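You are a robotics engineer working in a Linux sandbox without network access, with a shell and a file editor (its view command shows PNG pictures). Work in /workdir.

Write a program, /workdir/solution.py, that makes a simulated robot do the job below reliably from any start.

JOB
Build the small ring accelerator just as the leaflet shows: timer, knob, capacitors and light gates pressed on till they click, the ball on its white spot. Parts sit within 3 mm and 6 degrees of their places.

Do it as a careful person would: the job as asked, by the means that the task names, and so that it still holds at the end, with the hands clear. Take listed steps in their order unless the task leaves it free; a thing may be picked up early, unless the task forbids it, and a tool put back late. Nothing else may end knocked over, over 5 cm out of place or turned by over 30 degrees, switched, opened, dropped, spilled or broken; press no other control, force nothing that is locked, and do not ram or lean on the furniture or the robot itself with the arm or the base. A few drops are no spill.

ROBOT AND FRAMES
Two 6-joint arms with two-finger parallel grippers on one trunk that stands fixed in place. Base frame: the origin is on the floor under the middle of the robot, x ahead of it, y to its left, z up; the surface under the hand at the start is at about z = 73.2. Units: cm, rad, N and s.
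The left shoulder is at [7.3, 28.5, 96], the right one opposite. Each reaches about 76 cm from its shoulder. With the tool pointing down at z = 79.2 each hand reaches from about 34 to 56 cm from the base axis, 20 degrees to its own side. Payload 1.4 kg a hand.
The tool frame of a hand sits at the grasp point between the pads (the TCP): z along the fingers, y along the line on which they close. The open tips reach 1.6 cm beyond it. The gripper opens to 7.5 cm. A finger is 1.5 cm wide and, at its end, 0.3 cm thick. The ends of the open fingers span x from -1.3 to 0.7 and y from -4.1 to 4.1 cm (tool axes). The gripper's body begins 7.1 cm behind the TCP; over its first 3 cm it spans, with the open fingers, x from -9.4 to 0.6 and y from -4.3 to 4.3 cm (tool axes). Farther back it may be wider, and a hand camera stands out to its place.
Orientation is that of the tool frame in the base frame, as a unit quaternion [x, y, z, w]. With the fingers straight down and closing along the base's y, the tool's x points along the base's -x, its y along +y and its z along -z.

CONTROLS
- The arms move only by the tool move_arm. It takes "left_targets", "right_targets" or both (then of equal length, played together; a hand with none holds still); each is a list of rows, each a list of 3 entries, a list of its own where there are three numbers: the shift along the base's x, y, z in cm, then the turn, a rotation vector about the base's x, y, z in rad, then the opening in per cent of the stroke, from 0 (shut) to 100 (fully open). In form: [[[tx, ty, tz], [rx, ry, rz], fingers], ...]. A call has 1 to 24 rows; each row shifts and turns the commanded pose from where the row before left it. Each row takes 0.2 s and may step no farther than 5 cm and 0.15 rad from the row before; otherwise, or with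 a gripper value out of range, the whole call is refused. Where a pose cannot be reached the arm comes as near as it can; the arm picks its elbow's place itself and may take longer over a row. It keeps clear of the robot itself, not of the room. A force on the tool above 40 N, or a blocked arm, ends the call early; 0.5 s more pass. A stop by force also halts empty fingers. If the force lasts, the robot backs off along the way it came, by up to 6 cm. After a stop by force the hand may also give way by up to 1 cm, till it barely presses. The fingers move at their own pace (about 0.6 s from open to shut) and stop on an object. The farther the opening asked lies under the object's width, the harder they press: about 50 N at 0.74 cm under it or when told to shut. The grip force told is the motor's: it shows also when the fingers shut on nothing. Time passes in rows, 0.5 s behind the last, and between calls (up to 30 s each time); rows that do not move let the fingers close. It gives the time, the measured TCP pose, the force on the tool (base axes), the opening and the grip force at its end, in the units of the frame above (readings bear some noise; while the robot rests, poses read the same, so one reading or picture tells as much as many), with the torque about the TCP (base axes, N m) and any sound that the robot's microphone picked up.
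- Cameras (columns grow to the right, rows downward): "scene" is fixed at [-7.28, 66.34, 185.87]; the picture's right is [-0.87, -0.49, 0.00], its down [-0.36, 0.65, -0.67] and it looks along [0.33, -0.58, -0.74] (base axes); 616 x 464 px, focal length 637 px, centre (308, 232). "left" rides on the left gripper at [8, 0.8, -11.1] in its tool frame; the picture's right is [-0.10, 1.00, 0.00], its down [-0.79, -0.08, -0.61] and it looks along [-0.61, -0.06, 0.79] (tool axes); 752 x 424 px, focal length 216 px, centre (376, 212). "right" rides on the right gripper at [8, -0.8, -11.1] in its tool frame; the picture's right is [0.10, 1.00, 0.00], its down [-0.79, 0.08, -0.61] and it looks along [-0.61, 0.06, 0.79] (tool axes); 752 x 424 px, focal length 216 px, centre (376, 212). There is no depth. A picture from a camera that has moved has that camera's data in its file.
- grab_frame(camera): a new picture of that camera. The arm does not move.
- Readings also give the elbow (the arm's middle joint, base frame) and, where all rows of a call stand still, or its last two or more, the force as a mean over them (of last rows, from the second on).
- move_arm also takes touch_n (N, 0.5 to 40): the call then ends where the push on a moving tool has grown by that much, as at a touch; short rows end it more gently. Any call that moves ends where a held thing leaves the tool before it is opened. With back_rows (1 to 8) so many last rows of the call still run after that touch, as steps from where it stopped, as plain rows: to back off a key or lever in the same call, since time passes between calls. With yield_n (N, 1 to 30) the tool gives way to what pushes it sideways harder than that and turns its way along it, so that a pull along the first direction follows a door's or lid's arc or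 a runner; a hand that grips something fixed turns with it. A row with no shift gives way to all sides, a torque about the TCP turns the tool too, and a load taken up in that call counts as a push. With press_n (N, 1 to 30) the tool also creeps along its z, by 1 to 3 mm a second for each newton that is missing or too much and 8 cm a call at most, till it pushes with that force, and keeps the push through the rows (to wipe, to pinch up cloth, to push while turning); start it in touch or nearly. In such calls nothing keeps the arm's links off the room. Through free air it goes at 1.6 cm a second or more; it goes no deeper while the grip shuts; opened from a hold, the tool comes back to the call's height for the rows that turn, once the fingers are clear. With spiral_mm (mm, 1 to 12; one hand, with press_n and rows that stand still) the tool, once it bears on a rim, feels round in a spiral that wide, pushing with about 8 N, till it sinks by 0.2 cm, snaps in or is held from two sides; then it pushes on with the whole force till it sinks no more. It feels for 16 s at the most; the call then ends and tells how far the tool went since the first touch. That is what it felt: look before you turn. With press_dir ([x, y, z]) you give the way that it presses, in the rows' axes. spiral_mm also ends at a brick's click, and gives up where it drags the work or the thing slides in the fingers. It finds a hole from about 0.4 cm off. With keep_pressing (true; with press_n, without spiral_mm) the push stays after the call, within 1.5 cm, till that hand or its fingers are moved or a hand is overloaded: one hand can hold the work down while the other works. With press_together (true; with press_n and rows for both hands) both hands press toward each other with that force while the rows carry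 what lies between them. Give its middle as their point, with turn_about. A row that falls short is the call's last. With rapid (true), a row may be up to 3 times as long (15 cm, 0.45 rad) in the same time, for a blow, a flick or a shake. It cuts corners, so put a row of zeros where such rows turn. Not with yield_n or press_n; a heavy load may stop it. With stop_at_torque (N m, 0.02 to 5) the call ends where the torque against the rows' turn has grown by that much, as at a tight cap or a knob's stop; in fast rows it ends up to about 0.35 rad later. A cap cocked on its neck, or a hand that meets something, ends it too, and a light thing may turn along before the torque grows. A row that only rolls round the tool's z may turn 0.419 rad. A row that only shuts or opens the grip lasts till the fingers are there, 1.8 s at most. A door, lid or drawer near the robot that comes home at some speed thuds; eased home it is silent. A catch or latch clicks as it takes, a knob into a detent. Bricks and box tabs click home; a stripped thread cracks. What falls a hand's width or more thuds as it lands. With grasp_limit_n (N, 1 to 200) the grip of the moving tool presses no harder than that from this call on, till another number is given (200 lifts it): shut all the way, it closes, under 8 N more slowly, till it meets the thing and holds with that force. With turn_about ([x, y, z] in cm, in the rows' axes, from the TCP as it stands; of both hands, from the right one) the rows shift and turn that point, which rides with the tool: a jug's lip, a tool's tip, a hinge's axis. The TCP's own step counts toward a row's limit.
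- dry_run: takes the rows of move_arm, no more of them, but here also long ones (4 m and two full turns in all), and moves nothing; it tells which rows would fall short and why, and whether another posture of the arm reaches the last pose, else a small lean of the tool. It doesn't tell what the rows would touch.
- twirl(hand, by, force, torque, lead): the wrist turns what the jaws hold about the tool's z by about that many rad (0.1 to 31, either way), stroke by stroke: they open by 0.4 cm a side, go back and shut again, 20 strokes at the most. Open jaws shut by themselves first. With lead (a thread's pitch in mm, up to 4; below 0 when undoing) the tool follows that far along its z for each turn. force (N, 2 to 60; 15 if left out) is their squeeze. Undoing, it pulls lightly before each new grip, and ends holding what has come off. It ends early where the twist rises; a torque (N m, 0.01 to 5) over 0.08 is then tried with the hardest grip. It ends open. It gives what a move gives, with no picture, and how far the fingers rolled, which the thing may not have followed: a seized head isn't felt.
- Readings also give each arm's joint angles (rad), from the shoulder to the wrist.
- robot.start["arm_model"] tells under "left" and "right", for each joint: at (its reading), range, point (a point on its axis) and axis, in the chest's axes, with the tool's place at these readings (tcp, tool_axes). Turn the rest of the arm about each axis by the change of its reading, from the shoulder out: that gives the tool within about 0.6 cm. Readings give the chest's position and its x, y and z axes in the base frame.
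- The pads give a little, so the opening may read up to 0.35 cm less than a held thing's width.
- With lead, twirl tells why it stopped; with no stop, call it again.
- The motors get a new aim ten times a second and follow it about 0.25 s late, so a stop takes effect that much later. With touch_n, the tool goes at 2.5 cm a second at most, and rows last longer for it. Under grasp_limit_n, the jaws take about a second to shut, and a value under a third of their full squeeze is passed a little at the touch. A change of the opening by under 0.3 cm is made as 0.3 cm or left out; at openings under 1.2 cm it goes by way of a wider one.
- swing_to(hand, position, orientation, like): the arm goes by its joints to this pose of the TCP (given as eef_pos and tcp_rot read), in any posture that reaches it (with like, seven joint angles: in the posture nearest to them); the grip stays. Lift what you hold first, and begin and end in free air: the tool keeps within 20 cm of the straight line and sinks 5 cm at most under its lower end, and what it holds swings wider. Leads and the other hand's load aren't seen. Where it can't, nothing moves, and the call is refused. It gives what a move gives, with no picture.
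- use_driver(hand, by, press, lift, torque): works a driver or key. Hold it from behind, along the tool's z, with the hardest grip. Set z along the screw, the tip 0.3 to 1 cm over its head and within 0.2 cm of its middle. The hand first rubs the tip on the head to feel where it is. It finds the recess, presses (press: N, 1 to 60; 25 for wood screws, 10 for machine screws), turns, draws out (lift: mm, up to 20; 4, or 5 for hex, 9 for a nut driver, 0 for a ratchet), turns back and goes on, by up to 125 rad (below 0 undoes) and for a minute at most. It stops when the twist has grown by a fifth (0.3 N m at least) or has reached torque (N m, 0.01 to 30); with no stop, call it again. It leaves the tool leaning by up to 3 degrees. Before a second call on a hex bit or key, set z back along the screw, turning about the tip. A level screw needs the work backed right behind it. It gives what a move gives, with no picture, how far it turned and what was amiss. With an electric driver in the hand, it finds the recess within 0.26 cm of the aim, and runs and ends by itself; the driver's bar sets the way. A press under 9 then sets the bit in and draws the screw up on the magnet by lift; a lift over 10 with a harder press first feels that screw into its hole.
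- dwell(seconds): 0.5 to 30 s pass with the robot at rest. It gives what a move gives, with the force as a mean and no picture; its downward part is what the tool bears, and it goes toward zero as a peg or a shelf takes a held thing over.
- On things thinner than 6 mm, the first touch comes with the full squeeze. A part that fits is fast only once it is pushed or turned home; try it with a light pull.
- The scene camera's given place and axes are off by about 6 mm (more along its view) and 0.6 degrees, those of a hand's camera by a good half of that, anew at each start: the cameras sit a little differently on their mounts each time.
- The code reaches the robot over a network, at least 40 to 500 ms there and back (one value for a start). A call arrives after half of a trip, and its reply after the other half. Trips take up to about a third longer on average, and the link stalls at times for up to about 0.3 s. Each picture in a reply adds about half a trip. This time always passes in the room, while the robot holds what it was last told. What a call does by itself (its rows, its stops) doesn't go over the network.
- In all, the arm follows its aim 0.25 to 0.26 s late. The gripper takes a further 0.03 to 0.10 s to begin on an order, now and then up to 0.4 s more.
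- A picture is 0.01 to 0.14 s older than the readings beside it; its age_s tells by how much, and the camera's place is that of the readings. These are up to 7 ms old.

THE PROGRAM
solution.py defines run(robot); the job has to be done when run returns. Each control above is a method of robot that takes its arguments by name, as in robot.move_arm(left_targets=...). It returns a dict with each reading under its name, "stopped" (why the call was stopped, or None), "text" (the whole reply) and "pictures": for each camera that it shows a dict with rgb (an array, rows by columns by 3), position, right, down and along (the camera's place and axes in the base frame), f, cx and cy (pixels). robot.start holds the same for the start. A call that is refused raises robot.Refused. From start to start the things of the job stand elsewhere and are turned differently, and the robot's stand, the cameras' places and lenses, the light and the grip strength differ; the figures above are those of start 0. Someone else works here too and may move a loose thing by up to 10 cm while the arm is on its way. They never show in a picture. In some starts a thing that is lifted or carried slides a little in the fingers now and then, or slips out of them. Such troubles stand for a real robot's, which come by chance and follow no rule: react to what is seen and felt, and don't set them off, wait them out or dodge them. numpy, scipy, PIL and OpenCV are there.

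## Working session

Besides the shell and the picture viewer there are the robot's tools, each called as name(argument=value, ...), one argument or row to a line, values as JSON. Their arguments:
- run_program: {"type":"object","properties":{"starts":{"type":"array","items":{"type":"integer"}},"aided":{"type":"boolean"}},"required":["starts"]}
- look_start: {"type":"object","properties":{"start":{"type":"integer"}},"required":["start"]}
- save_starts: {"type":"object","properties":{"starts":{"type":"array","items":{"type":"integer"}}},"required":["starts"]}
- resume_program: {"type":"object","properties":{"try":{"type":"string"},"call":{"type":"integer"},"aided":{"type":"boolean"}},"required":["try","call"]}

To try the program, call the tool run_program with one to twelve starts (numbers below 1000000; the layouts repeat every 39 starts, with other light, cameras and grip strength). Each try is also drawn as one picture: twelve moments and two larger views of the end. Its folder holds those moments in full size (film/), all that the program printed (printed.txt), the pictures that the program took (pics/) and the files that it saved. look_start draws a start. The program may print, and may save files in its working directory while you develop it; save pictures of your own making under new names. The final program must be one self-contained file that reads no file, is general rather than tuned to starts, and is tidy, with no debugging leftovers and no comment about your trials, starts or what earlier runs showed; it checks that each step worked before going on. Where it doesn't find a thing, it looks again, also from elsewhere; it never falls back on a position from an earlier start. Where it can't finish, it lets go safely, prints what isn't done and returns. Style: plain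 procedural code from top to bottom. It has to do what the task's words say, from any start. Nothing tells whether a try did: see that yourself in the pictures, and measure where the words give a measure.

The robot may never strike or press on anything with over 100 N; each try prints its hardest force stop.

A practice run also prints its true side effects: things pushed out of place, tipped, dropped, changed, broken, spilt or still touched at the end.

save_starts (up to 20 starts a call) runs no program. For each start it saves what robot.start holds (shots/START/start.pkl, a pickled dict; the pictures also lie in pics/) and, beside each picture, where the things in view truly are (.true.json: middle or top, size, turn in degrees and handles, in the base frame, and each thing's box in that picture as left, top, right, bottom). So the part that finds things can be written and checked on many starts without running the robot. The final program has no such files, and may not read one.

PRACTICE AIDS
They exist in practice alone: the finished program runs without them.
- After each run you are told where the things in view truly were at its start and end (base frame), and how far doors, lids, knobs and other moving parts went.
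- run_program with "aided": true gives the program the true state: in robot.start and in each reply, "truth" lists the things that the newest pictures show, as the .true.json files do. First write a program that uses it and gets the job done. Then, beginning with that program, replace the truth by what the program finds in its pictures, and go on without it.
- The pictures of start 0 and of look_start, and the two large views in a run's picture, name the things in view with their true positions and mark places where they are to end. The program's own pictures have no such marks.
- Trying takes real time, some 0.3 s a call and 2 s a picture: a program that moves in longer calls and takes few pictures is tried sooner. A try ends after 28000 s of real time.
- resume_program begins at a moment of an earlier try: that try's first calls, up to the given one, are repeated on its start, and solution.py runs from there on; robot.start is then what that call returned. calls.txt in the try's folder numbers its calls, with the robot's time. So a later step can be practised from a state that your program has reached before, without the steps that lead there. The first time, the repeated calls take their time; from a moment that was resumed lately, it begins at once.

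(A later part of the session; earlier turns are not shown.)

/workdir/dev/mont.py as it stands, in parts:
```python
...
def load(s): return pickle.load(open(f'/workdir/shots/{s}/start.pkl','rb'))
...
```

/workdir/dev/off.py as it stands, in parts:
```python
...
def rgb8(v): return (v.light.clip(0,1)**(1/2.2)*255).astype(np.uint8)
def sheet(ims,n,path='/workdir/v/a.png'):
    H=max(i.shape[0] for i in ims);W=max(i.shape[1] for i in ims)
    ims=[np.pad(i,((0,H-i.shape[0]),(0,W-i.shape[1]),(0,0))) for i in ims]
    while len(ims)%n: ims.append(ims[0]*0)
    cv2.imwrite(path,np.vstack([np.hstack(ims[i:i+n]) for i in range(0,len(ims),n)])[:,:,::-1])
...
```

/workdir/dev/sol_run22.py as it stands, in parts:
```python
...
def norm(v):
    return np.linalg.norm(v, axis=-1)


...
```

```bash
cd /workdir && cat src/5_move.py
```

```text
# ---------------------------------------------------------------- clearance
# A relief is a height map of all that the arms must keep above.

GRAIN = 0.2
RELIEF_CORNER, RELIEF_SIZE = np.array([-10.0, -115.0]), (550, 1050)
RELIEF_X, RELIEF_Y = np.meshgrid(*[c + GRAIN * (np.arange(n) + 0.5) for c, n in zip(RELIEF_CORNER, RELIEF_SIZE)], indexing="ij")
DOWN = turn("y", PI)
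SHELF_EDGE, SHELF_HALF = 16.5, 45.5
ROBOT_BODY = np.select([np.hypot(RELIEF_X - 6, abs(RELIEF_Y) - 30) < 7.5, (RELIEF_X < SHELF_EDGE) & (abs(RELIEF_Y) < SHELF_HALF)],
                       [101, 86.4]).astype(np.float32)


def fixed_relief():
    """The table, the robot's own body, and the leaflet and spools or, till they are found, the room where they may be."""
    x, y = RELIEF_X, RELIEF_Y
    if world.mat is None:
        heights = np.where(x > 52, np.minimum(80 + 2.1 * (x - 52), 103), 80)
    else:
        heights = np.where(on_mat(x, y), MAT_TOP, MAT_TOP - MAT_THICKNESS)
        for spool in world.spools:
            heights = np.where(np.hypot(x - spool[0, 3], y - spool[1, 3]) < 10.3, MAT_TOP + 8, heights)
        back, along, _ = np.moveaxis(carry(inverse(world.leaflet), np.dstack([x, y, 0 * x])), -1, 0)
        heights = np.where((back > -0.2) & (abs(along) < 21.8), np.minimum(MAT_TOP + 1.5 + 2.3 * back, 103), heights)
    return np.maximum(heights, ROBOT_BODY).astype(np.float32)


def top_of(planes, x, y):
    """The height of a convex solid, given by its planes, over points of the table."""
    a, b, c, d = planes.T
    level = (0.03 - d - x[..., None] * a - y[..., None] * b) / np.where(abs(c) < 1e-6, 1e-6, c)
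    top, bottom = np.where(c > -1e-6, level, 1e9).min(-1), np.where(c > -1e-6, -1e9, level).max(-1)
    return np.where(top >= bottom, top - 0.03, 0)


def heights_of(shape, T, x, y):
    back = inverse(T)
    return np.max([top_of(planes @ back, x, y) for planes in shape.planes], 0)


def raise_relief(heights, shape, T):
    back = inverse(T)
    for solid, planes in zip(shape.solids, shape.planes):
        cells = (carry(T, solid)[:, :2] - RELIEF_CORNER) / GRAIN
        area = tuple(slice(max(int(a), 0), max(int(b) + 1, 0)) for a, b in zip(cells.min(0), cells.max(0)))
        heights[area] = np.maximum(heights[area], top_of(planes @ back, RELIEF_X[area], RELIEF_Y[area]))


def relief(without=None):
    """The relief with the board and all parts that lie about, but for one."""
    heights = world.fixed.copy()
    if world.board_known:
        raise_relief(heights, world.built, board_pose())
    for part in world.parts:
        if part is not without and part.pose is not None:
            raise_relief(heights, part.kind.shape, part.pose)
    return heights


def widened(heights, margin):
    cells = round(margin / GRAIN)
    return grown(heights, cells) if cells < 5 else cv2.dilate(heights, np.ones((2 * cells - 1,) * 2))


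def headroom(heights, points):
    """How far the lowest of each set of points stays above the relief."""
    i, j = (((points[..., k] - RELIEF_CORNER[k]) / GRAIN).clip(0, RELIEF_SIZE[k] - 1).astype(np.int32) for k in (0, 1))
    ground = np.take(heights.reshape(*heights.shape[:-2], -1), i * RELIEF_SIZE[1] + j, -1, mode="clip")
    return (points[..., 2] - ground).min(-1)


def ring_of(corners, spacing):
    """Points along a closed polygon."""
    corners = np.array(corners, float)
    return np.concatenate([np.linspace(a, b, int(norm(b - a) / spacing) + 1, endpoint=False)
                           for a, b in zip(corners, np.roll(corners, -1, 0))])


def finger_cloud():
    """Points round a finger, closest along its sloping far edge, which comes lowest when the hand leans."""
    def section(z):
        far = np.interp(-z, (-FINGER_TIP, 1.1, 3.9, 5.2), (-0.73, -2.6, -6.2, -9.6))
        thickness = np.interp(-z, -FINGER_SECTIONS[:, 0], FINGER_SECTIONS[:, 2])
        return [(0.6, 0, z), (0.6, thickness, z), (far, min(thickness, 0.3 + thickness / 2), z), (far, 0, z)]

    rings = [ring_of(section(z), 0.45 + 0.2 * (FINGER_TIP - z))
             for z in (FINGER_TIP, 1.2, 0.8, 0.3, -0.3, -1.1, -2, -3, -3.9, -5.2, -6.2)]
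    return np.concatenate(rings + [np.linspace(*section(z)[2:], 3) for z in (-0.7, -1.55, -2.5, -3.45, -4.2, -4.5, -4.85)])


FINGER_CLOUD = finger_cloud()
CUBE = np.array([v for v in itertools.product((-1, 0, 1), repeat=3) if any(v)], float)
PALM_CLOUD = np.concatenate([ring_of(rectangle(-9.5, 0.7, -4.5, 4.5, z), 2) for z in (-6.6, -10.4)]
                            + [cylinder(shift(-4.4, 0, -16), 3.8, 3)])


def hand_cloud(arm, opening):
    """Points on the fingers, the palm, the camera and its stalk, in the tool's frame."""
    finger = FINGER_CLOUD + [0, opening / 2, 0]
    camera = carry(arm.mount, 1.3 * CUBE - [0, 0, 0.5])
    return np.concatenate([finger, finger * [1, -1, 1], PALM_CLOUD, camera, np.linspace(camera.mean(0), (0, 0, -13), 5)])


def arm_cloud(arm, q):
    """Points round the wrist and the forearm."""
    elbow, pitch, yaw, _ = (frame[..., :3, 3] for frame in true_frames(arm, q))
    bowl = 5 * unit(CUBE[CUBE[:, 2] <= 0])
    return np.concatenate([middle[..., None, :] + bowl for middle in (yaw, pitch, 0.6 * pitch + 0.4 * elbow)], -2)


def travel_room(arm, q, heights):
    """The headroom of the hand, its load and the wrist at these joint readings."""
    cloud = hand_cloud(arm, arm.opening)[::2]
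    if arm.load is not None:
        cloud = np.r_[cloud, carry(arm.in_hand, arm.load.kind.shape.points[::4])]
    return np.minimum(headroom(heights, carry(tool_at(arm, q), cloud)), headroom(heights, arm_cloud(arm, q)))


# ---------------------------------------------------------------- moving

def read_arms(reply):
    world.reply = reply
    world.clicked |= any(line.startswith("heard") and ("snap" in line or "click" in line) for line in reply["text"].splitlines())
    for arm in world.arms:
        arm.q = np.delete(reply[arm.name + "_joint angles"], 2)
        arm.opening = max(reply[arm.name + "_opening"], 0.0)
        arm.force = np.array(reply[arm.name + "_ft_force"])


def tool_now(arm):
    return tool_at(arm, arm.q)


def stated_tool(arm, q):
    return arm.base @ link_frames(arm, q)[3]


def send(arm, steps, **options):
    """Plays steps of shift and turn; tells whether something stopped them."""
    for first in range(0, len(steps), 24):
        rows = [[step[:3].tolist(), step[3:].tolist(), 100 * arm.grip / STROKE] for step in steps[first:first + 24]]
        read_arms(world.robot.move_arm(**{arm.name + "_targets": rows}, **options))
        for step in steps[first:first + 24]:
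            arm.aim = moved(arm.aim, step)
        if world.reply["stopped"] or "out of reach" in world.reply["text"]:
            arm.aim = stated_tool(arm, arm.q)
            return True
    return False


def lag(arm):
    """How far the command lies ahead of the tool. The joints are soft, so this grows with any push."""
    return stride(stated_tool(arm, arm.q), arm.aim)


def ease(arm, free_lag):
    """Takes back what the command has gained since the tool last moved freely."""
    back = free_lag - lag(arm)
    n = int(max(norm(back[:3]) / 0.8, norm(back[3:]) / 0.05)) + 1
    send(arm, [back / n] * n)


def steps_through(arm, path, length=4.5):
    """The steps along a path of joint readings, each short enough for one row."""
    steps = []
    for a, b in zip(path, path[1:]):
        for n in itertools.count(1):
            poses = stated_tool(arm, np.linspace(a, b, n + 1))
            leg = np.array([stride(A, B) for A, B in zip(poses, poses[1:])])
            if norm(leg[:, :3]).max() < length and norm(leg[:, 3:]).max() < 0.145:
                break
        steps += list(leg)
    return steps


def line_to(arm, q, T):
    """The joint readings along the straight line from q to a pose."""
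    start = tool_at(arm, q)
    way = stride(start, T)
    n = int(norm(way[:3]) / 4.2) + 1
    return [q, *nearest_joints(arm, np.array([moved(start, way * k / n) for k in range(1, n + 1)]))]


def glide(arm, T, **options):
    """A straight move; tells whether something stopped it."""
    return send(arm, steps_through(arm, line_to(arm, arm.q, T)), **options)


def settle(arm, T, size, tolerance, tries, height_weight=0.3):
    """Corrects the command till friction no longer keeps a thing of this size from its pose, but does not force it there."""
    first = lag(arm)
    for _ in range(tries):
        way = stride(tool_now(arm), T)
        if norm(way * [1, 1, height_weight, size, size, size]) < tolerance:
            return
        note("   settle", stride(tool_now(arm), T) * [10, 10, 10, 57, 57, 57])
        glide(arm, T)
        if norm((lag(arm) - first)[:3]) > 1.6:
            note("   settle in contact", (lag(arm) - first)[:3])
            ease(arm, first)
            return


def lower(arm, T, floor, step, steer_above=-9.0):
    """Lowers the tool along the vertical through T to a height above it; tells whether something held it first."""
    first = arm.free_lag = lag(arm)
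    for _ in range(30):
        now = tool_now(arm)
        height = now[2, 3] - T[2, 3]
        if height < floor + 0.15:
            return False
        note("   lower", stride(now, T) * [10, 10, 10, 57, 57, 57], "lag", (lag(arm) - first)[:3] * 10, arm.force)
        if height > steer_above:
            drop = min(max(step, 0.6 * (height - floor) * (floor >= 0 and arm.q[2] > LEAST_ELBOW + 0.25)), height - floor)
            stopped = glide(arm, shift(z=height - drop) @ T, **({"touch_n": 10} if drop > 1.5 else {}))
        else:
            drop = 2 * step
            stopped = glide(arm, shift(z=-drop) @ now)
        if stopped:
            raise Trouble("the way down is stopped: " + str(world.reply["stopped"]))
        if now[2, 3] - tool_now(arm)[2, 3] > min(0.8 * drop, 1.5):
            arm.free_lag = lag(arm)
        if arm.free_lag[2] - lag(arm)[2] > (0.85 if arm.force[2] > 1.5 else 1.5) or first[2] - lag(arm)[2] > 2:
            break
    return True


def rise(arm, height):
    """Goes straight up, in short steps at first; tells whether something held the tool back."""
    T, first = tool_now(arm), lag(arm)
    for z in [z for z in (0.5, 1.2) if z < height - 0.3] + [height]:
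        glide(arm, shift(z=z) @ T)
        note("   rise", stride(tool_now(arm), T) * [10, 10, 10, 57, 57, 57], "lag", (lag(arm) - first)[:3] * 10, arm.force)
        if lag(arm)[2] - first[2] > 1.1:
            ease(arm, first)
            return True
    return False


def withdraw(arm, least=0.0):
    """Goes straight up till the fingers have room to open fully."""
    hands = np.concatenate([hand_cloud(arm, opening) for opening in np.linspace(arm.opening, STROKE, 3)])
    height = np.clip(0.9 - headroom(widened(relief(), 0.4), carry(tool_now(arm), hands)), least, 7)
    if height > 0.3 and rise(arm, height):
        set_grip(arm, arm.opening + 1.5)
        rise(arm, height)


def circle(arm, step, radius):
    """Leads the command along a spiral that closes in on where a step ends, rocking it about the vertical."""
    radii, angles = np.linspace(radius, 0.15, 22), np.linspace(0, 5 * PI, 22) + 20 * radius
    spiral = radii[:, None] * np.c_[np.cos(angles), np.sin(angles), np.zeros((22, 3)), 0.06 * np.sin(1.7 * angles)]
    send(arm, np.diff([np.zeros(6), *(step + spiral), step], axis=0))


def set_grip(arm, opening, **options):
    arm.grip = float(np.clip(opening, 0, STROKE))
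    send(arm, [np.zeros(6)], **options)


TUCKED = np.array([0.0, 1.55, 1.25, PI / 2, 0.0])
RISES = (0, 1.5, 3, 4.5, 6, 8, 12, 18, 25)


def ways_up(arm, T, heights):
    """The heights above a pose at which the arm is in free air, with its joint readings there."""
    q = nearest_joints(arm, shift(z=RISES) @ T)
    free = (travel_room(arm, q, heights) > 0.9) & (slack(q) > min(slack(q[0]), 0) - 0.1)
    return [(height, joints) for height, joints, usable in zip(RISES, q, free) if usable] or [(0, q[0])]


def route(arm, goal):
    """The lowest free way to a pose: straight up, over by the joints, and straight down."""
    start, bare = tool_now(arm), relief()
    for heights in (np.maximum(widened(bare, 1.4), MAT_TOP + 4), widened(bare, 0.4)):
        pairs = sorted(itertools.product(ways_up(arm, start, heights), ways_up(arm, goal, heights)), key=lambda p: p[0][0] + p[1][0])
        for tucked, ((first, a), (last, b)) in itertools.product((False, True), pairs):
            over = [a, np.r_[a[0], TUCKED], np.r_[b[0], TUCKED], b] if tucked else [a, b]
            samples = np.concatenate([np.linspace(p, r, 3 + int(25 * abs(r - p).max()))[1:-1] for p, r in zip(over, over[1:])])
            high_ends = [q for q in (a, b) if tool_at(arm, q)[2, 3] > MAT_TOP + 9]
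            if travel_room(arm, samples, heights).min() > min([0.8] + [travel_room(arm, q, heights) - 0.2 for q in high_ends]):
                up = line_to(arm, arm.q, shift(z=first) @ start) if first else []
                return [leg for leg in (up, over, line_to(arm, b, goal) if last else []) if leg]
    raise Trouble("no free way leads there")


def travel(arm, goal):
    """Takes the tool to a pose through free air, after parking the other arm."""
    if slack(joints_for(arm, goal)) < 0:
        raise Trouble("a pose lies out of reach")
    for other in world.arms:
        if other is not arm and not other.parked:
            park(other)
    drive(arm, goal)


def drive(arm, goal):
    arm.parked = False
    steps = []
    for leg in route(arm, goal):
        steps += steps_through(arm, leg) + [np.zeros(6)]
    if send(arm, steps) or norm(stride(tool_now(arm), goal)[:3]) > 2.5:
        raise Trouble("the arm has not arrived: " + str(world.reply["stopped"]))


def park(arm):
    drive(arm, tool_at(arm, np.r_[-0.9, TUCKED]))
    arm.parked = True


# ---------------------------------------------------------------- looking

def wait(seconds):
    read_arms(world.robot.dwell(seconds=seconds))


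def snap(arm):
    """A view from the hand's camera, taken when the arm has come to rest."""
    if arm.q[2] < LEAST_ELBOW + 0.08:
        wait(1)
    for _ in range(3):
        picture = world.robot.grab_frame(camera=arm.name)["pictures"][arm.name]
        view = make_view(arm, picture)
        if norm(stride(stated_tool(arm, arm.q) @ arm.stated_mount, camera_of(picture)) * [1, 1, 1, 20, 20, 20]) < 0.5:
            break
        note("  still moving")
        wait(1)
    return view


def viewpoints(arm, target, distance, direction=(0, 0, -1)):
    """Free tool poses that show the target beside the gripper, each with how poorly it does so."""
    yaw, pitch, aside, away = (grid.ravel() for grid in np.meshgrid(
        np.arange(-180, 180, 15) * DEG, np.arange(10, 125, 12) * DEG, (-0.45, 0, 0.45), distance * np.array([1, 1.25, 1.6, 2])))
    mount = calibration(arm)[1]
    tools = turn("z", yaw) @ turn("y", -pitch) @ DOWN
    rays = unit(np.einsum("nij,nj->ni", (tools @ mount)[:, :3, :3], np.c_[aside, np.full(len(yaw), -0.35), np.ones(len(yaw))]))
    tools[:, :3, 3] = target - away[:, None] * rays - (tools @ mount)[:, :3, 3]
    q = joints_for(arm, tools)
    k = np.flatnonzero((slack(q) > 0.12) & (rays[:, 2] < -0.35))
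    if len(k):
        clear = in_sight(target - away[k, None] * rays[k], target) | (world.mat is None)
        k = k[clear & (travel_room(arm, q[k], widened(relief(), 1.4)) > 2)]
    costs = away[k] / distance + 2.5 * (1 - rays[k] @ unit(np.array(direction, float))) + 0.3 * abs(aside[k])
    return tools[k], q[k], costs


def look_at(target, distance, direction=(0, 0, -1), arms=None):
    """A view of the target by whichever hand gives the best one."""
    choices = []
    for arm in arms or world.arms:
        tools, q, costs = viewpoints(arm, target, distance, direction)
        costs = costs + 0.04 * norm(q - arm.q) + 0.25 * abs(q[:, 5])
        choices += [(costs[k], arm, tools[k]) for k in np.argsort(costs)[:1]]
    if not choices:
        raise Trouble("no camera can be brought there")
    _, arm, T = min(choices, key=lambda choice: choice[0])
    travel(arm, T)
    return snap(arm)


def find_board():
    """Looks over the table from above till the board is found."""
    for x, y in itertools.product((36, 42, 30), (-18, -34, -2, 14)):
        with suppress(Trouble):
            if search_board(look_at(np.array([x, y, BOARD_TOP]), 34, (0.2, 0, -1), [world.arms[y < 0]])):
                world.board_known, world.board_lost = True, False
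                return
    raise Trouble("the board is not to be found")


def calibrate(arm, count):
    """Shows the board to one hand camera in postures that differ as much as they can."""
    tools, q, costs = viewpoints(arm, board_pose()[:3, 3], 24)
    good = costs < costs.min() + 0.75
    tools, q, views = tools[good], q[good], []
    used = [q[costs[good].argmin()]]
    for _ in range(count - 1):
        used.append(q[norm((q[:, None] - np.array(used)) * [2, 2, 2, 1, 1, 0.7]).min(1).argmax()])
    for goal in [tool_at(arm, joints) for joints in used[:1] + sorted(used[1:], key=lambda joints: joints[5])]:
        with suppress(Trouble):
            travel(arm, goal)
            view = snap(arm)
            if (views and track_board(view)) or search_board(view):
                views.append(view)
    if len(views) < 4:
        raise Trouble(f"the {arm.name} arm cannot be calibrated")
    return views


def set_up(robot):
    world.__dict__.clear()
    world.robot, world.parts, world.built, world.arms = robot, [], BARE_BOARD, []
    world.mat, world.upset = None, set()
    world.board_known = world.board_lost = world.clicked = False
    world.fixed = fixed_relief()
    world.state = np.zeros(48)
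    world.doubt = np.diag(np.r_[ERROR_SPREAD, ERROR_SPREAD, 1, 1, 1, 1, 1, DEG] ** 2)
    for k, (name, side) in enumerate((("left", -1), ("right", 1))):
        world.arms.append(Record(name=name, side=side, slot=np.arange(21) + 21 * k, base=shift(6, -30 * side, 96),
                                 grip=STROKE, load=None, balance=np.zeros(3, np.float32), parked=False))
    read_arms(robot.start)
    for arm in world.arms:
        picture = robot.start["pictures"][arm.name]
        arm.aim = stated_tool(arm, arm.q)
        arm.mount = arm.stated_mount = inverse(stated_tool(arm, arm.q)) @ camera_of(picture)
        find_camera_mount(arm, make_view(arm, picture))
```

```bash
cd /workdir && cat > dev/ps.py <<'E'
# ps.py run start first count [step] [crop] : sheet of the program's own pictures
import sys,glob,cv2,json,numpy as np
d=f'/workdir/runs/{int(sys.argv[1]):03d}_start{sys.argv[2]}/pics'
fs=sorted(glob.glob(d+'/*.png'),key=lambda f:int(f.split('/')[-1].split('_')[0]))
num=lambda f:int(f.split('/')[-1].split('_')[0])
if ',' in sys.argv[3]: fs=[f for f in fs if num(f) in map(int,sys.argv[3].strip(',').split(','))]
else: fs=[f for f in fs if num(f)>=int(sys.argv[3])][::int(sys.argv[5]) if len(sys.argv)>5 else 1][:int(sys.argv[4])]
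ims=[]; n=3 if len(fs)>4 else 2
for f in fs:
    im=cv2.imread(f)[::-1,::-1].copy(); j=json.load(open(f[:-3]+'json'))
    if n==3: im=cv2.resize(im,None,fx=.66,fy=.66,interpolation=cv2.INTER_AREA)
    cv2.putText(im,f"{num(f)} {np.round(j['position']).astype(int)}",(4,16),0,.5,(0,255,255),1); ims.append(im)
while len(ims)%n: ims.append(ims[0]*0)
cv2.imwrite('/workdir/v/a.png',np.vstack([np.hstack(ims[i:i+n]) for i in range(0,len(ims),n)]))
E
python dev/ps.py 23 30 882 12; cp v/a.png v/b.png; ls runs/023_start33/pics | grep png | sort -n | cut -d_ -f1 | tr '\n' ' ' | tail -c 1500
```

```text
23 727 731 734 747 749 754 757 760 775 778 782 785 789 805 807 814 818 833 838 841 845 860 863 867 872 887 892 895 898 914 916 920 925 939 943 946 959 963 968 971 989 993 997 1011 1016 1020 1034 1038 1041 1044 1059 1063 1065 1067 1070 1072 1074 1076 1078 1080 1082 1084 1086 1088 1090 1093 1096 1098 1101 1104 1106 1109 1113 1115 1117 1119 1121 1123 1125 1127 1129 1131 1133 1136 1139 1141 1143 1145 1147 1151 1153 1157 1161 1163 1165 1167 1169 1171 1173 1175 1177 1179 1181 1184 1187 1189 1192 1195 1197 1200 1203 1205 1208 1210 1212 1214 1216 1218 1220 1222 1224 1227 1230 1232 1234 1236 1238 1242 1244 1247 1250 1252 1254 1256 1258 1261 1263 1265 1267 1269 1271 1274 1277 1279 1282 1285 1287 1290 1293 1295 1297 1299 1301 1303 1305 1307 1309 1311 1313 1317 1320 1322 1324 1326 1328 1332 1334 1337 1340 1342 1344 1346 1348 1350 1352 1354 1356 1358 1360 1363 1366 1368 1372 1375 1377 1380 1383 1385 1387 1389 1391 1393 1395 1397 1399 1401 1403 1406 1409 1411 1413 1415 1418 1426 1435 1440 1442 1445 1448 1450 1452 1454 1456 1458 1460 1462 1464 1466 1468 1471 1474 1476 1479 1482 1484 1487 1490 1492 1494 1497 1499 1501 1503 1505 1507 1509 1511 1514 1517 1519 1521 1523 1525 1527 1530 1532 1534 1536 1538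 1540 1542 1544 1546 1548 1551 1553 1555 1557 1559 1561 1563 1565 1568 1571 1573 1575 1577 1579 1581 1583 1585 1587 1589 1592 1595 1597 1600 1603 1605 1608 1611 1613 1615 1617 1619 1621 1623 1625 1627 1629 1631 1634 1638 1640 1642 1644 1646 1650 1654 1658 1662 1666 1670 1674 1678 1682 1686 1690 
```

View /workdir/v/b.png

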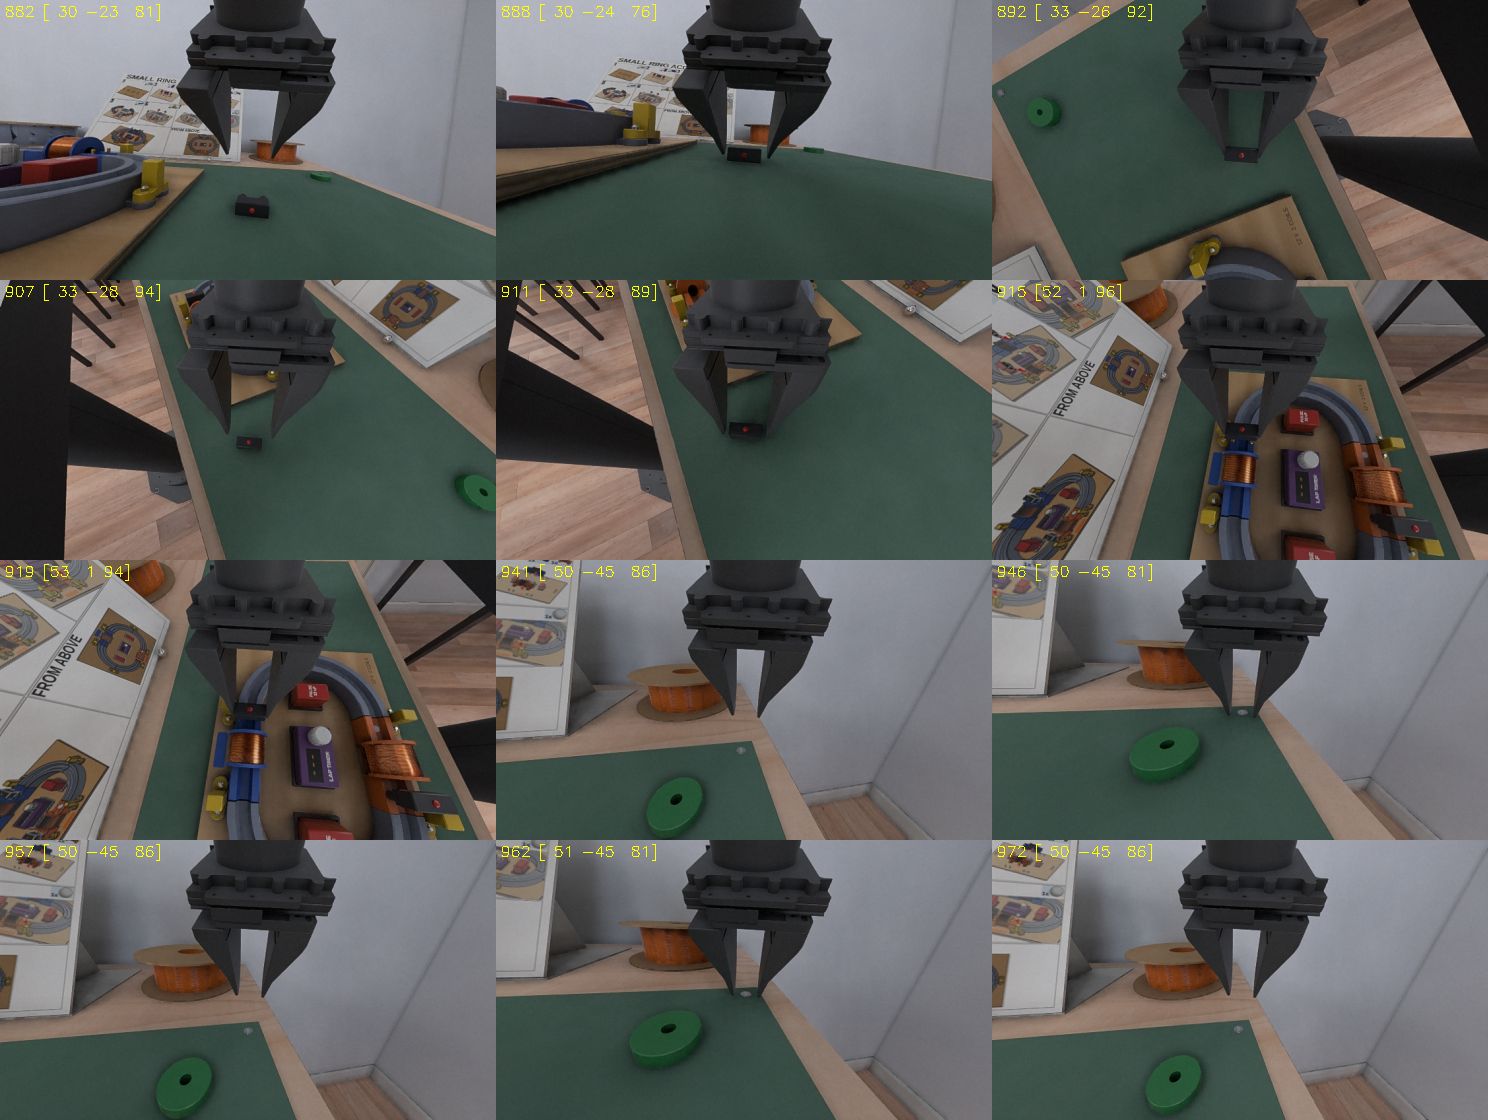

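```bash
cd /workdir && python dev/ps.py 23 33 1059,1063,1065,1067,1147,1151,1153,1157,1161,1418,1426,1435,1440,1650,1690
```

```text
(no output)
```

View /workdir/v/a.png

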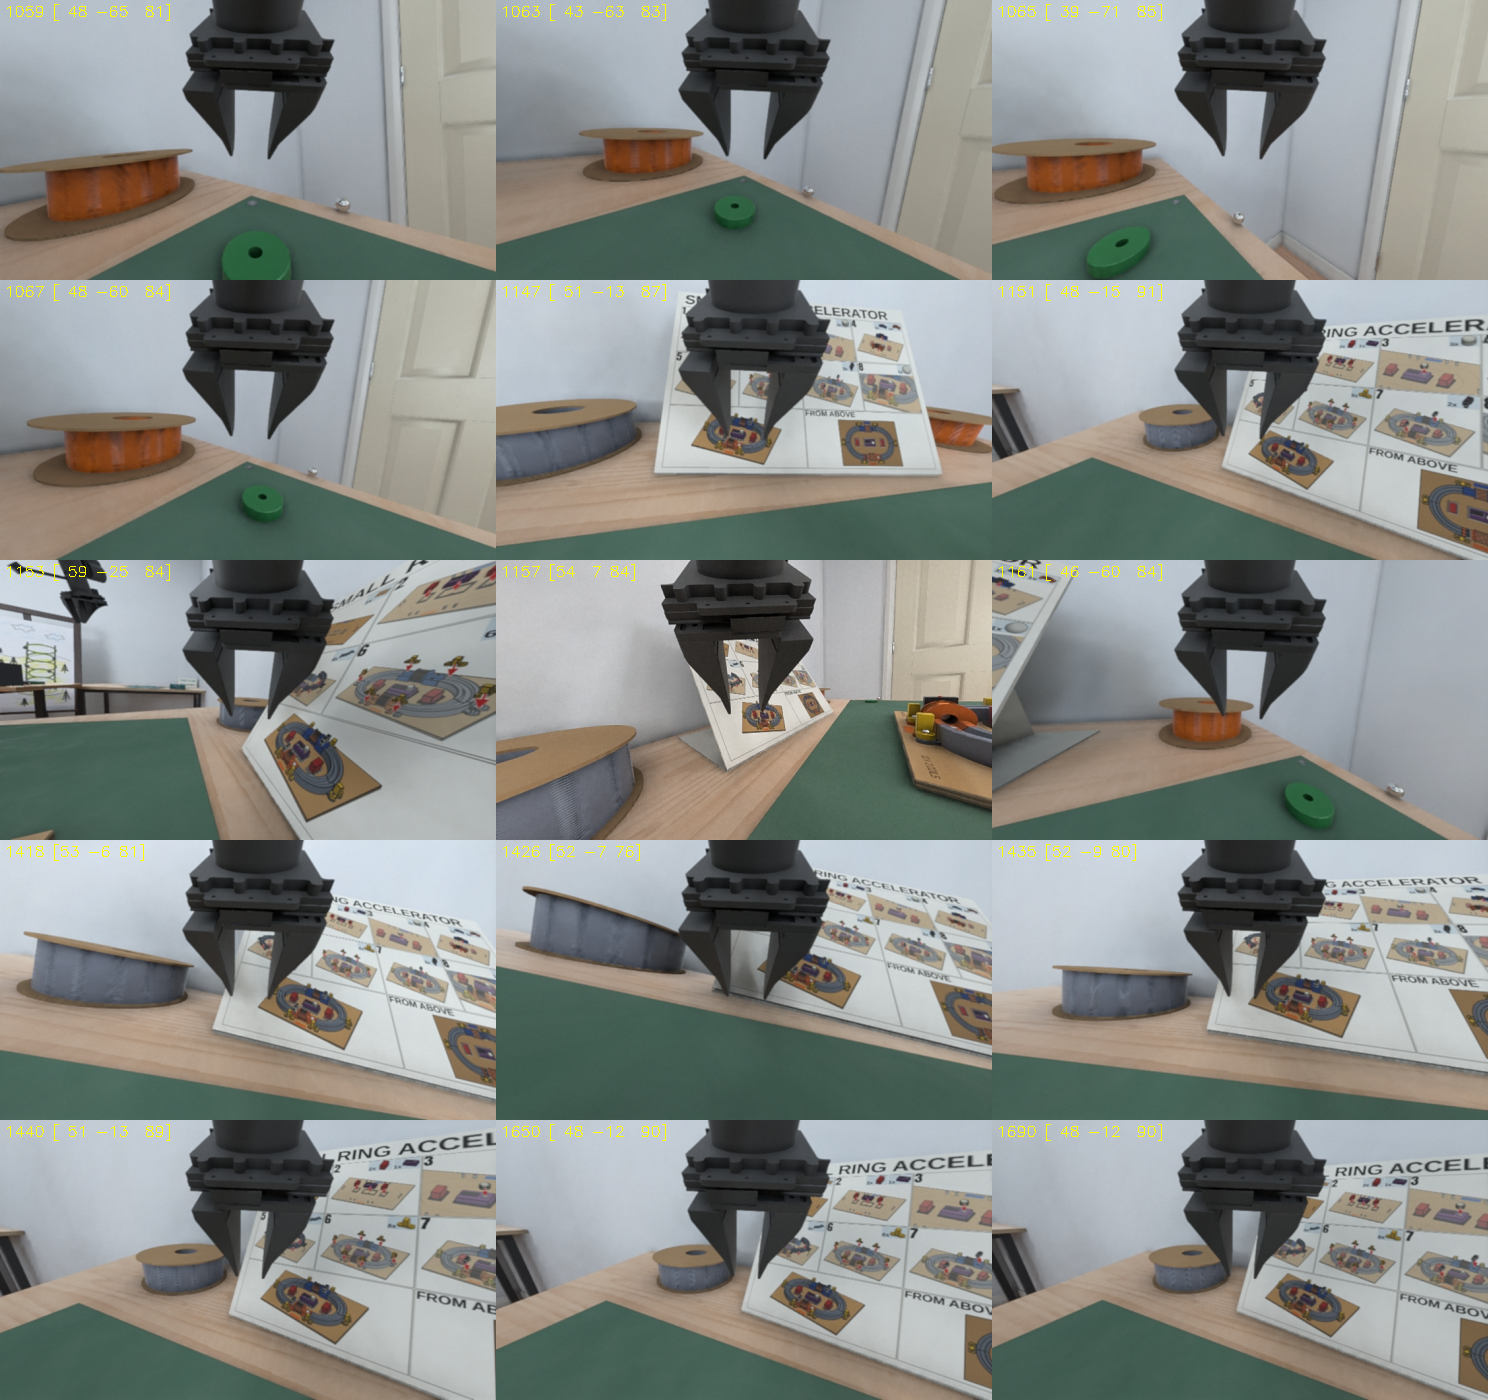

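save_starts(
  starts=[20,21,22,23,24,25,26,27,28,29,30,31,32,33,34,35,36,37,38],
)

```text
shots/20: start.pkl, pics/000_scene.true.json, pics/000_right.true.json, pics/000_left.true.json
shots/21: start.pkl, pics/000_scene.true.json, pics/000_right.true.json, pics/000_left.true.json
shots/22: start.pkl, pics/000_scene.true.json, pics/000_right.true.json, pics/000_left.true.json
shots/23: start.pkl, pics/000_scene.true.json, pics/000_right.true.json, pics/000_left.true.json
shots/24: start.pkl, pics/000_scene.true.json, pics/000_right.true.json, pics/000_left.true.json
shots/25: start.pkl, pics/000_scene.true.json, pics/000_right.true.json, pics/000_left.true.json
shots/26: start.pkl, pics/000_scene.true.json, pics/000_right.true.json, pics/000_left.true.json
shots/27: start.pkl, pics/000_scene.true.json, pics/000_right.true.json, pics/000_left.true.json
shots/28: start.pkl, pics/000_scene.true.json, pics/000_right.true.json, pics/000_left.true.json
shots/29: start.pkl, pics/000_scene.true.json, pics/000_right.true.json, pics/000_left.true.json
shots/30: start.pkl, pics/000_scene.true.json, pics/000_right.true.json, pics/000_left.true.json
shots/31: start.pkl, pics/000_scene.true.json, pics/000_right.true.json, pics/000_left.true.json
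shots/32: start.pkl, pics/000_scene.true.json, pics/000_right.true.json, pics/000_left.true.json
shots/33: start.pkl, pics/000_scene.true.json, pics/000_right.true.json, pics/000_left.true.json
shots/34: start.pkl, pics/000_scene.true.json, pics/000_right.true.json, pics/000_left.true.json
shots/35: start.pkl, pics/000_scene.true.json, pics/000_right.true.json, pics/000_left.true.json
shots/36: start.pkl, pics/000_scene.true.json, pics/000_right.true.json, pics/000_left.true.json
shots/37: start.pkl, pics/000_scene.true.json, pics/000_right.true.json, pics/000_left.true.json
shots/38: start.pkl, pics/000_scene.true.json, pics/000_right.true.json, pics/000_left.true.json
```

```bash
cd /workdir && cat src/3_fit.py | sed -n 1,215p; sed -n 205,225p src/2_shapes.py
```

```text
# ---------------------------------------------------------------- fitting shapes to pictures
# A search is a list of (reach, tolerance) in pixels, from coarse to fine.

NARROW = ((4, 1.5), (3, 1), (3, 0.7))
MEDIUM = ((8, 4), (5, 2)) + NARROW[1:]
WIDE = ((20, 8), (12, 5)) + MEDIUM


def project(view, points):
    """The pixels of points in the camera's frame."""
    return points[..., :2] / np.maximum(points[..., 2:], 1e-3) * view.focal + view.centre


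def inside(view, pixels, border=0):
    return ((pixels >= border) & (pixels <= view.size - 1 - border)).all(-1)


def hidden(shape, eye, points, margin):
    """Which of the points the shape, grown by the margin, hides from the eye."""
    rays = points - eye
    lengths, directions = norm(rays), unit(rays)
    result = np.zeros(len(points), bool)
    for solid, planes in zip(shape.solids, shape.planes):
        middle = solid.mean(0) - eye
        radius = norm(solid - eye - middle).max() + 2 * max(margin, 0)
        along = directions @ middle
        k = np.flatnonzero((middle @ middle - along ** 2 < radius ** 2) & (along - radius < lengths) & ~result)
        if len(k):
            rate = rays[k] @ planes[:, :3].T
            cut = (margin - planes[:, 3] - planes[:, :3] @ eye) / np.where(abs(rate) < 1e-9, 1e-9, rate)
            entering = rate <= -1e-9
            result[k] = np.where(entering, cut, 0).max(1).clip(0) < np.where(entering, 1, cut).min(1).clip(None, 1)
    return result


def outline(shape, eye):
    """The samples and their tangents, with those of round faces moved to the outline."""
    ray = eye - shape.points
    tangents = shape.tangents.copy()
    ball = shape.traits[:, 1] == 2
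    tangents[ball] = unit(np.cross(tangents[ball], ray[ball]))
    ray -= tangents * (ray * tangents).sum(1, keepdims=True)
    radius = shape.traits[:, :1]
    sine = (abs(radius) / np.maximum(norm(ray), 1e-6)[:, None]).clip(0, 1)
    ray = unit(ray)
    return shape.points + abs(radius) * sine * ray + radius * np.sqrt(1 - sine ** 2) * np.cross(tangents, ray), tangents


def visible_edges(view, shape, T, screens=()):
    """The samples in sight when the shape has pose T in the camera's frame; screens may hide them."""
    eye = inverse(T)[:3, 3]
    points, tangents = outline(shape, eye)
    seen = carry(T, points)
    k = np.flatnonzero((seen[:, 2] > 2) & inside(view, project(view, seen), 5))
    for screen, at in screens:
        back = inverse(at)
        k = k[~hidden(screen, back[:3, 3], carry(back, seen[k]), 0.12)]
    k = k[~hidden(shape, eye, points[k], -0.025)]
    pixels = project(view, seen[k])
    along = 100 * (project(view, seen[k] + 0.01 * tangents[k] @ T[:3, :3].T) - pixels)
    weights = np.minimum(norm(along) * shape.traits[k, 2] / 3, 1)
    return Record(pose=T, points=points[k], pixels=pixels, normals=unit(along[:, ::-1] * [-1, 1]),
                  weights=weights, drawn=shape.traits[k, 1] == 1)


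def pixels_at(image, at):
    return cv2.remap(image, at.astype(np.float32), None, cv2.INTER_LINEAR, borderMode=cv2.BORDER_REPLICATE)


def peaks(response, steps, scale):
    """The offsets and the strengths of the four highest peaks in each row."""
    a, b, c = response[:, :-2], response[:, 1:-1], response[:, 2:]
    offsets = steps[1:-1] + 0.5 * (steps[1] - steps[0]) * (a - c) / np.minimum(a - 2 * b + c, -1e-6)
    strengths = np.where((b > a) & (b >= c), b, 0) / scale
    best = np.argsort(-strengths, axis=1)[:, :4]
    return np.take_along_axis(offsets, best, 1), np.take_along_axis(strengths, best, 1)


def edge_candidates(image, edges, reach):
    """The edges of an image that lie across each sample."""
    steps = np.arange(-reach - 2, reach + 2.01, 0.5)
    profile = 0
    for aside in (-1, 0, 1):
        centres = edges.pixels + aside * edges.normals[:, ::-1] * [1, -1]
        at = (centres[:, None] + steps[:, None] * edges.normals[:, None]).astype(np.float32)
        profile = profile + cv2.remap(image, at, None, cv2.INTER_CUBIC, borderMode=cv2.BORDER_REPLICATE) / 3
    slope = norm(profile[:, 5:-3] + profile[:, 6:-2] - profile[:, 3:-5] - profile[:, 2:-6]) / 3
    light = profile.sum(2)
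    before, here, after = light[:, :-8], light[:, 4:-4], light[:, 8:]
    dip = 0.3 * ((np.minimum(before, after) - here).clip(0) + (before + after - 2 * here).clip(0))
    level = (light[:, 3:-7] + light[:, 7:-3]) / 6
    return peaks(np.where(edges.drawn[:, None], dip, slope), steps[4:-4], 2.2 * level + 0.03)


def fit_edges(view, shape, T, doubt, screens=(), search=MEDIUM, start=None, finder=None, blur=0.0):
    """Fits a shape whose pose in the camera's frame is T with covariance doubt.

    Blur may swell or shrink it by so many pixels, which must not be taken for a change of distance.
    Gives the fitted pose, the share of the edges that were found, and what they tell of the pose.
    """
    prior, swell = np.linalg.inv(doubt), 0.0
    fit = Record(pose=T if start is None else start, score=0.0, information=np.zeros((6, 6)), support=0.0)
    for reach, tolerance in search:
        edges = visible_edges(view, shape, fit.pose, screens)
        if len(edges.points) < 8:
            return Record(pose=T, score=0.0, information=np.zeros((6, 6)), support=0.0)
        offsets, strengths = (finder or partial(edge_candidates, view.light))(edges, reach)
        merit = np.sqrt(np.minimum(strengths / 0.15, 1).clip(0)) * (strengths > 0.012)
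        rows = np.arange(len(offsets))
        outward = ((edges.pixels - edges.pixels.mean(0)) * edges.normals).sum(1) / norm(edges.pixels.std(0))
        for _ in range(5):
            seen = carry(fit.pose, edges.points)
            misses = offsets - ((project(view, seen) - edges.pixels) * edges.normals).sum(1)[:, None]
            match = merit * np.exp(-0.5 * np.minimum(((misses - swell * outward[:, None]) / tolerance) ** 2, 50))
            best = match.argmax(1)
            weights = edges.weights * match[rows, best]
            depth = seen[:, 2:]
            pull = np.c_[edges.normals, -(edges.normals * seen[:, :2]).sum(1, keepdims=True) / depth]
            pull = (pull * view.focal / depth) @ fit.pose[:3, :3]
            jacobian = np.c_[pull, np.cross(edges.points, pull)]
            trust = weights / max(tolerance, 1) ** 2
            swelling = blur ** 2 * trust * outward / (blur ** 2 * trust @ outward ** 2 + 1)
            weighted = (jacobian.T - np.outer(jacobian.T @ swelling, outward)) * trust
            fit.information = weighted @ jacobian
            step = np.linalg.solve(fit.information + prior, weighted @ misses[rows, best] - prior @ gap(T, fit.pose))
            swell = swelling @ (misses[rows, best] - jacobian @ step)
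            fit.pose = fit.pose @ nudge(step)
        fit.support = weights.sum()
        fit.score = fit.support / edges.weights.sum()
    return fit


def convex_mask(view, solids, T, mask, value=1, corner=(0, 0)):
    """Paints solids, with pose T in the camera's frame, into a mask that begins at a corner of the picture."""
    for solid in solids:
        seen = carry(T, solid)
        if seen[:, 2].max() > 1:
            seen[:, 2] = seen[:, 2].clip(1)
            hull = cv2.convexHull(np.round((project(view, seen) - corner) * 16).astype(np.int32))
            cv2.fillConvexPoly(mask, hull, value, cv2.LINE_8, 4)
    return mask


def grown(mask, radius):
    return cv2.dilate(mask, cv2.getStructuringElement(cv2.MORPH_ELLIPSE, (2 * radius + 1,) * 2))


def camera_of(picture):
    return pose(picture["position"], np.transpose([picture["right"], picture["down"], picture["along"]]))


def make_view(arm, picture):
    """A hand camera's picture in linear light, with its calibrated pose."""
    rgb = np.asarray(picture["rgb"])[:, :, :3]
    return Record(arm=arm, q=arm.q, pose=camera_at(arm, arm.q), opening=arm.opening, shades=None, gripper=None,
                  light=cv2.GaussianBlur((rgb.astype(np.float32) / 255) ** 2.2, (0, 0), 0.5),
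                  focal=picture["f"], centre=np.array([picture["cx"], picture["cy"]]) - 0.5,
                  size=np.array(rgb.shape[1::-1]))


def gripper_screen(view):
    return gripper_shape(view.opening), inverse(calibration(view.arm)[1])


def gripper_mask(view):
    if view.gripper is None:
        shape, T = gripper_screen(view)
        view.gripper = grown(convex_mask(view, shape.solids, T, np.zeros(view.size[::-1], np.uint8)), 3) > 0
    return view.gripper


CELL = 0.5
GROUND_X, GROUND_Y = np.meshgrid(np.arange(5, 90, CELL), np.arange(-105, 80, CELL))


def ground_map(view, image, z):
    """The image as it lies on the level plane at z, and where that plane is in good sight."""
    seen = carry(inverse(view.pose), np.dstack([GROUND_X, GROUND_Y, np.full(GROUND_X.shape, z)]))
    at = project(view, seen).clip(-9, 9999).astype(np.float32)
    shown = cv2.remap((~gripper_mask(view)).astype(np.uint8), at, None, cv2.INTER_NEAREST) > 0
    steep = norm(seen) < 2.8 * (view.pose[2, 3] - z)
    return cv2.remap(image, at, None, cv2.INTER_NEAREST), shown & steep & (seen[..., 2] > 1)


def balanced(inner, outer):
    return inner / inner.sum() - outer / outer.sum()


def best_place(ground, pattern, yaws, allowed):
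    """The score and the pose at which a pattern, a function of x and y, best matches a ground map."""
    x, y = np.meshgrid(*[np.arange(-52, 53) * CELL] * 2)
    best = (-np.inf, None)
    for yaw in yaws:
        template = pattern(x * np.cos(yaw) + y * np.sin(yaw), y * np.cos(yaw) - x * np.sin(yaw))
        scores = np.where(allowed, cv2.filter2D(ground, -1, template, borderType=cv2.BORDER_CONSTANT), -1)
        at = np.unravel_index(scores.argmax(), scores.shape)
        if scores[at] > best[0]:
            best = scores[at], shift(GROUND_X[at], GROUND_Y[at]) @ turn("z", yaw)
    return best


# ---------------------------------------------------------------- calibration
# One Kalman filter holds both arms' errors and the places of the board and the mat.

def find_camera_mount(arm, view):
    """Places the camera relative to the fingers that it shows."""
    shape, T = gripper_screen(view)
    doubt = spread(0.5, 0.45 * DEG)
    fit = fit_edges(view, shape, T, restated(doubt, inverse(T)), search=WIDE)
    if fit.score > 0.5:
        arm.mount = inverse(fit.pose)
        information = adjoint(arm.mount).T @ fit.information @ adjoint(arm.mount) / 4
        mount = arm.slot[12:18]
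    add_arc(s, shift(z=1.7), 0.81)
    s.solids.append(cylinder(shift(), 0.81, 1.7))
    s.patches.append((cylinder(shift(), 0.3, 0), (0, 0, -1)))
    return finished(s)


BALL_RADIUS = 0.7


def ball_shape():
    """The bright part of the mirror ball. Each sample stands for the outline in one direction."""
    s = sketch(0.12)
    directions = [(turn("z", 2.4 * k) @ turn("y", np.arccos(1 - (k + 0.5) / 30)))[:3, 2] for k in range(60)]
    s.samples = [np.r_[0, 0, 0.22, d, 0.52, 2, 0.6] for d in directions]
    s.solids.append(0.54 * np.array(directions) + [0, 0, 0.22])
    return finished(s)


def disc_shape():
    s = sketch()
    add_drum(s, shift(), 2.1, 0.7, foot=0.5)
```

```bash
cd /workdir && python - <<'E'
import json,glob,numpy as np
t=json.load(open('shots/30/pics/000_scene.true.json')); print(type(t), (t if isinstance(t,list) else list(t.values())[0])[0] if 1 else '')
for s in range(39):
    got={}
    for f in glob.glob(f'shots/{s}/pics/*.true.json'):
        t=json.load(open(f)); t=t if isinstance(t,list) else t.get('things',t)
        for x in t: got.setdefault(x['name'],x)
    g=lambda k:[np.round(v.get('centre',v.get('middle')),1).tolist() for n,v in got.items() if k in n]
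    print(s,'board',g('board'),'ball',g('ball'),'knob',g('knob'),len(got))
E
```

```text
Traceback (most recent call last):
  File "<stdin>", line 2, in <module>
TypeError: 'float' object is not subscriptable
```

```bash
cd /workdir && head -c 700 shots/30/pics/000_scene.true.json; echo; python - <<'E'
import json,glob,numpy as np
for s in range(39):
    got={}
    for f in glob.glob(f'shots/{s}/pics/*.true.json'):
        t=json.load(open(f)); t=[v for v in t.values() if isinstance(v,list) and v and isinstance(v[0],dict)]
        for x in (t[0] if t else []): got.setdefault(x['name'],x)
    g=lambda k:[np.round(v.get('centre',v.get('middle')),1).tolist() for n,v in got.items() if k in n]
    print(s,'board',g('board'),'ball',g('ball'),'knob',g('knob'),len(got))
E
```

```text
{"time_s": 0.0, "things": [{"name": "ring board", "centre": [44.9, 0.5, 74.7], "size": [35.2, 25.6, 2.9], "yaw": -92.0, "tilt": 0, "foot_top_z": [73.2, 76.1], "box": [273, 125, 416, 261]}, {"name": "track curve", "centre": [32.1, 28.9, 74.5], "size": [5.0, 15.2, 2.6], "yaw": 18.0, "tilt": 0, "foot_top_z": [73.2, 75.8], "box": [240, 265, 280, 310]}, {"name": "track curve", "centre": [41.3, 30.5, 74.5], "size": [5.0, 15.2, 2.6], "yaw": -2.0, "tilt": 0, "foot_top_z": [73.2, 75.8], "box": [212, 247, 254, 279]}, {"name": "track curve", "centre": [51.0, 32.4, 74.5], "size": [5.0, 15.2, 2.6], "yaw": 10.0, "tilt": 0, "foot_top_z": [73.2, 75.8], "box": [189, 211, 237, 253]}, {"name": "track curve", "
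0 board [[40.1, -34.0, 74.7]] ball [[45.6, -81.1, 73.9]] knob [] 7
1 board [[33.7, -19.2, 74.7]] ball [[53.8, -31.0, 73.9]] knob [] 7
2 board [[41.9, -13.5, 74.7]] ball [[62.0, -59.2, 73.7]] knob [] 7
3 board [[39.0, -23.2, 74.7]] ball [] knob [] 7
4 board [[41.2, -23.7, 74.7]] ball [[40.6, -70.0, 73.9]] knob [] 7
5 board [[46.2, -19.5, 74.7]] ball [[60.3, -55.2, 73.9]] knob [] 7
6 board [[34.8, -7.5, 74.7]] ball [[29.2, -50.2, 73.9]] knob [] 7
7 board [[40.9, -23.8, 74.7]] ball [[37.9, -61.4, 73.9]] knob [] 7
8 board [[33.0, -9.7, 74.7]] ball [[26.1, -46.9, 73.9]] knob [] 7
9 board [[46.1, -15.4, 74.7]] ball [[57.7, -67.0, 73.9]] knob [] 7
10 board [[35.8, -23.7, 74.7]] ball [[17.0, -63.0, 73.9]] knob [] 7
11 board [[38.3, -29.8, 74.7]] ball [[55.3, -52.3, 73.9]] knob [] 7
12 board [[36.5, -31.1, 74.7]] ball [[38.4, -82.7, 73.9]] knob [] 7
13 board [[36.2, -19.5, 74.7]] ball [[39.2, -55.4, 73.9]] knob [] 7
14 board [[38.0, -26.5, 74.7]] ball [[47.6, -80.1, 73.7]] knob [] 7
15 board [[46.7, -19.3, 74.7]] ball [[44.6, -45.1, 73.9]] knob [] 7
16 board [[45.6, 6.4, 74.7]] ball [[53.2, -27.5, 73.9]] knob [] 7
17 board [[37.7, -15.6, 74.7]] ball [[28.6, -63.4, 73.9]] knob [] 7
18 board [[36.0, -25.0, 74.7]] ball [[40.0, -66.8, 73.9]] knob [] 7
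19 board [[33.4, -29.7, 74.7]] ball [[31.8, -64.4, 73.9]] knob [] 7
20 board [[34.6, -29.0, 74.7]] ball [[45.4, -76.4, 73.9]] knob [] 7
21 board [[38.4, -33.8, 74.7]] ball [[57.7, -74.5, 73.7]] knob [] 7
22 board [[42.7, -33.3, 74.7]] ball [[25.0, -69.3, 73.9]] knob [] 7
23 board [[42.5, -13.4, 74.7]] ball [[59.9, -28.0, 73.9]] knob [] 7
24 board [[37.1, -23.0, 74.7]] ball [[28.6, -57.4, 73.9]] knob [] 7
25 board [[36.2, -34.5, 74.7]] ball [] knob [] 7
26 board [[46.2, -24.5, 74.7]] ball [[53.2, -52.2, 73.9]] knob [] 7
27 board [[33.0, -30.3, 74.7]] ball [[34.9, -60.0, 73.9]] knob [] 7
28 board [[32.3, -13.9, 74.7]] ball [[33.5, -61.4, 73.9]] knob [] 7
29 board [[36.2, -13.8, 74.7]] ball [[50.7, -49.7, 73.9]] knob [] 7
30 board [[44.9, 0.5, 74.7]] ball [] knob [] 7
31 board [[39.3, -29.0, 74.7]] ball [[55.5, -73.8, 73.9]] knob [] 7
32 board [[45.0, -14.0, 74.7]] ball [[47.0, -38.3, 73.9]] knob [] 7
33 board [[37.1, -29.6, 74.7]] ball [] knob [] 7
34 board [[35.2, -21.5, 74.7]] ball [[54.2, -47.7, 73.9]] knob [] 7
35 board [[40.5, -17.7, 74.7]] ball [[19.5, -59.6, 73.9]] knob [] 7
36 board [[37.3, -19.6, 74.7]] ball [[57.2, -49.8, 73.7]] knob [] 7
37 board [[39.9, -25.7, 74.7]] ball [[42.9, -64.5, 73.9]] knob [] 7
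38 board [[33.7, -28.1, 74.7]] ball [[30.2, -59.6, 73.9]] knob [] 7
```

```bash
cd /workdir && ls runs | sed 's/_start.*//' | uniq -c | tr '\n' ' '; python - <<'E'
import cv2,json,glob,numpy as np
def crops(s,P,z=5,lim=24):
    out=[]
    fs=sorted(glob.glob(f'runs/023_start{s}/pics/*.png'),key=lambda f:int(f.split('/')[-1].split('_')[0]))
    for f in fs:
        j=json.load(open(f[:-3]+'json')); d=np.array(P)-j['position']; c=np.array([j['right'],j['down'],j['along']])@d
        if c[2]<3 or np.linalg.norm(d)>38: continue
        u,v=c[:2]/c[2]*j['f']+[j['cx'],j['cy']]
        if 30<u<720 and 30<v<394:
            im=cv2.imread(f)[int(v)-30:int(v)+30,int(u)-30:int(u)+30][::-1,::-1]
            im=cv2.resize(im,None,fx=3,fy=3,interpolation=cv2.INTER_CUBIC); cv2.putText(im,f.split('/')[-1][:-4]+' %d'%np.linalg.norm(d),(2,12),0,.4,(0,0,255)); out.append(im)
    return out[::max(1,len(out)//lim)][:lim]
ims=crops(30,(69,-16.3,73.7))+crops(33,(52.5,-86,73.7))
while len(ims)%8: ims.append(ims[0]*0)
cv2.imwrite('v/a.png',np.vstack([np.hstack(ims[i:i+8]) for i in range(0,len(ims),8)]))
E
```

```text
      1 002       1 003       1 004       1 005       1 006       4 007       8 008       1 009       4 010       1 011       9 012      10 013       1 014       1 015       6 016       8 017      12 018       6 019      12 020       1 021      12 022      10 023 
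```

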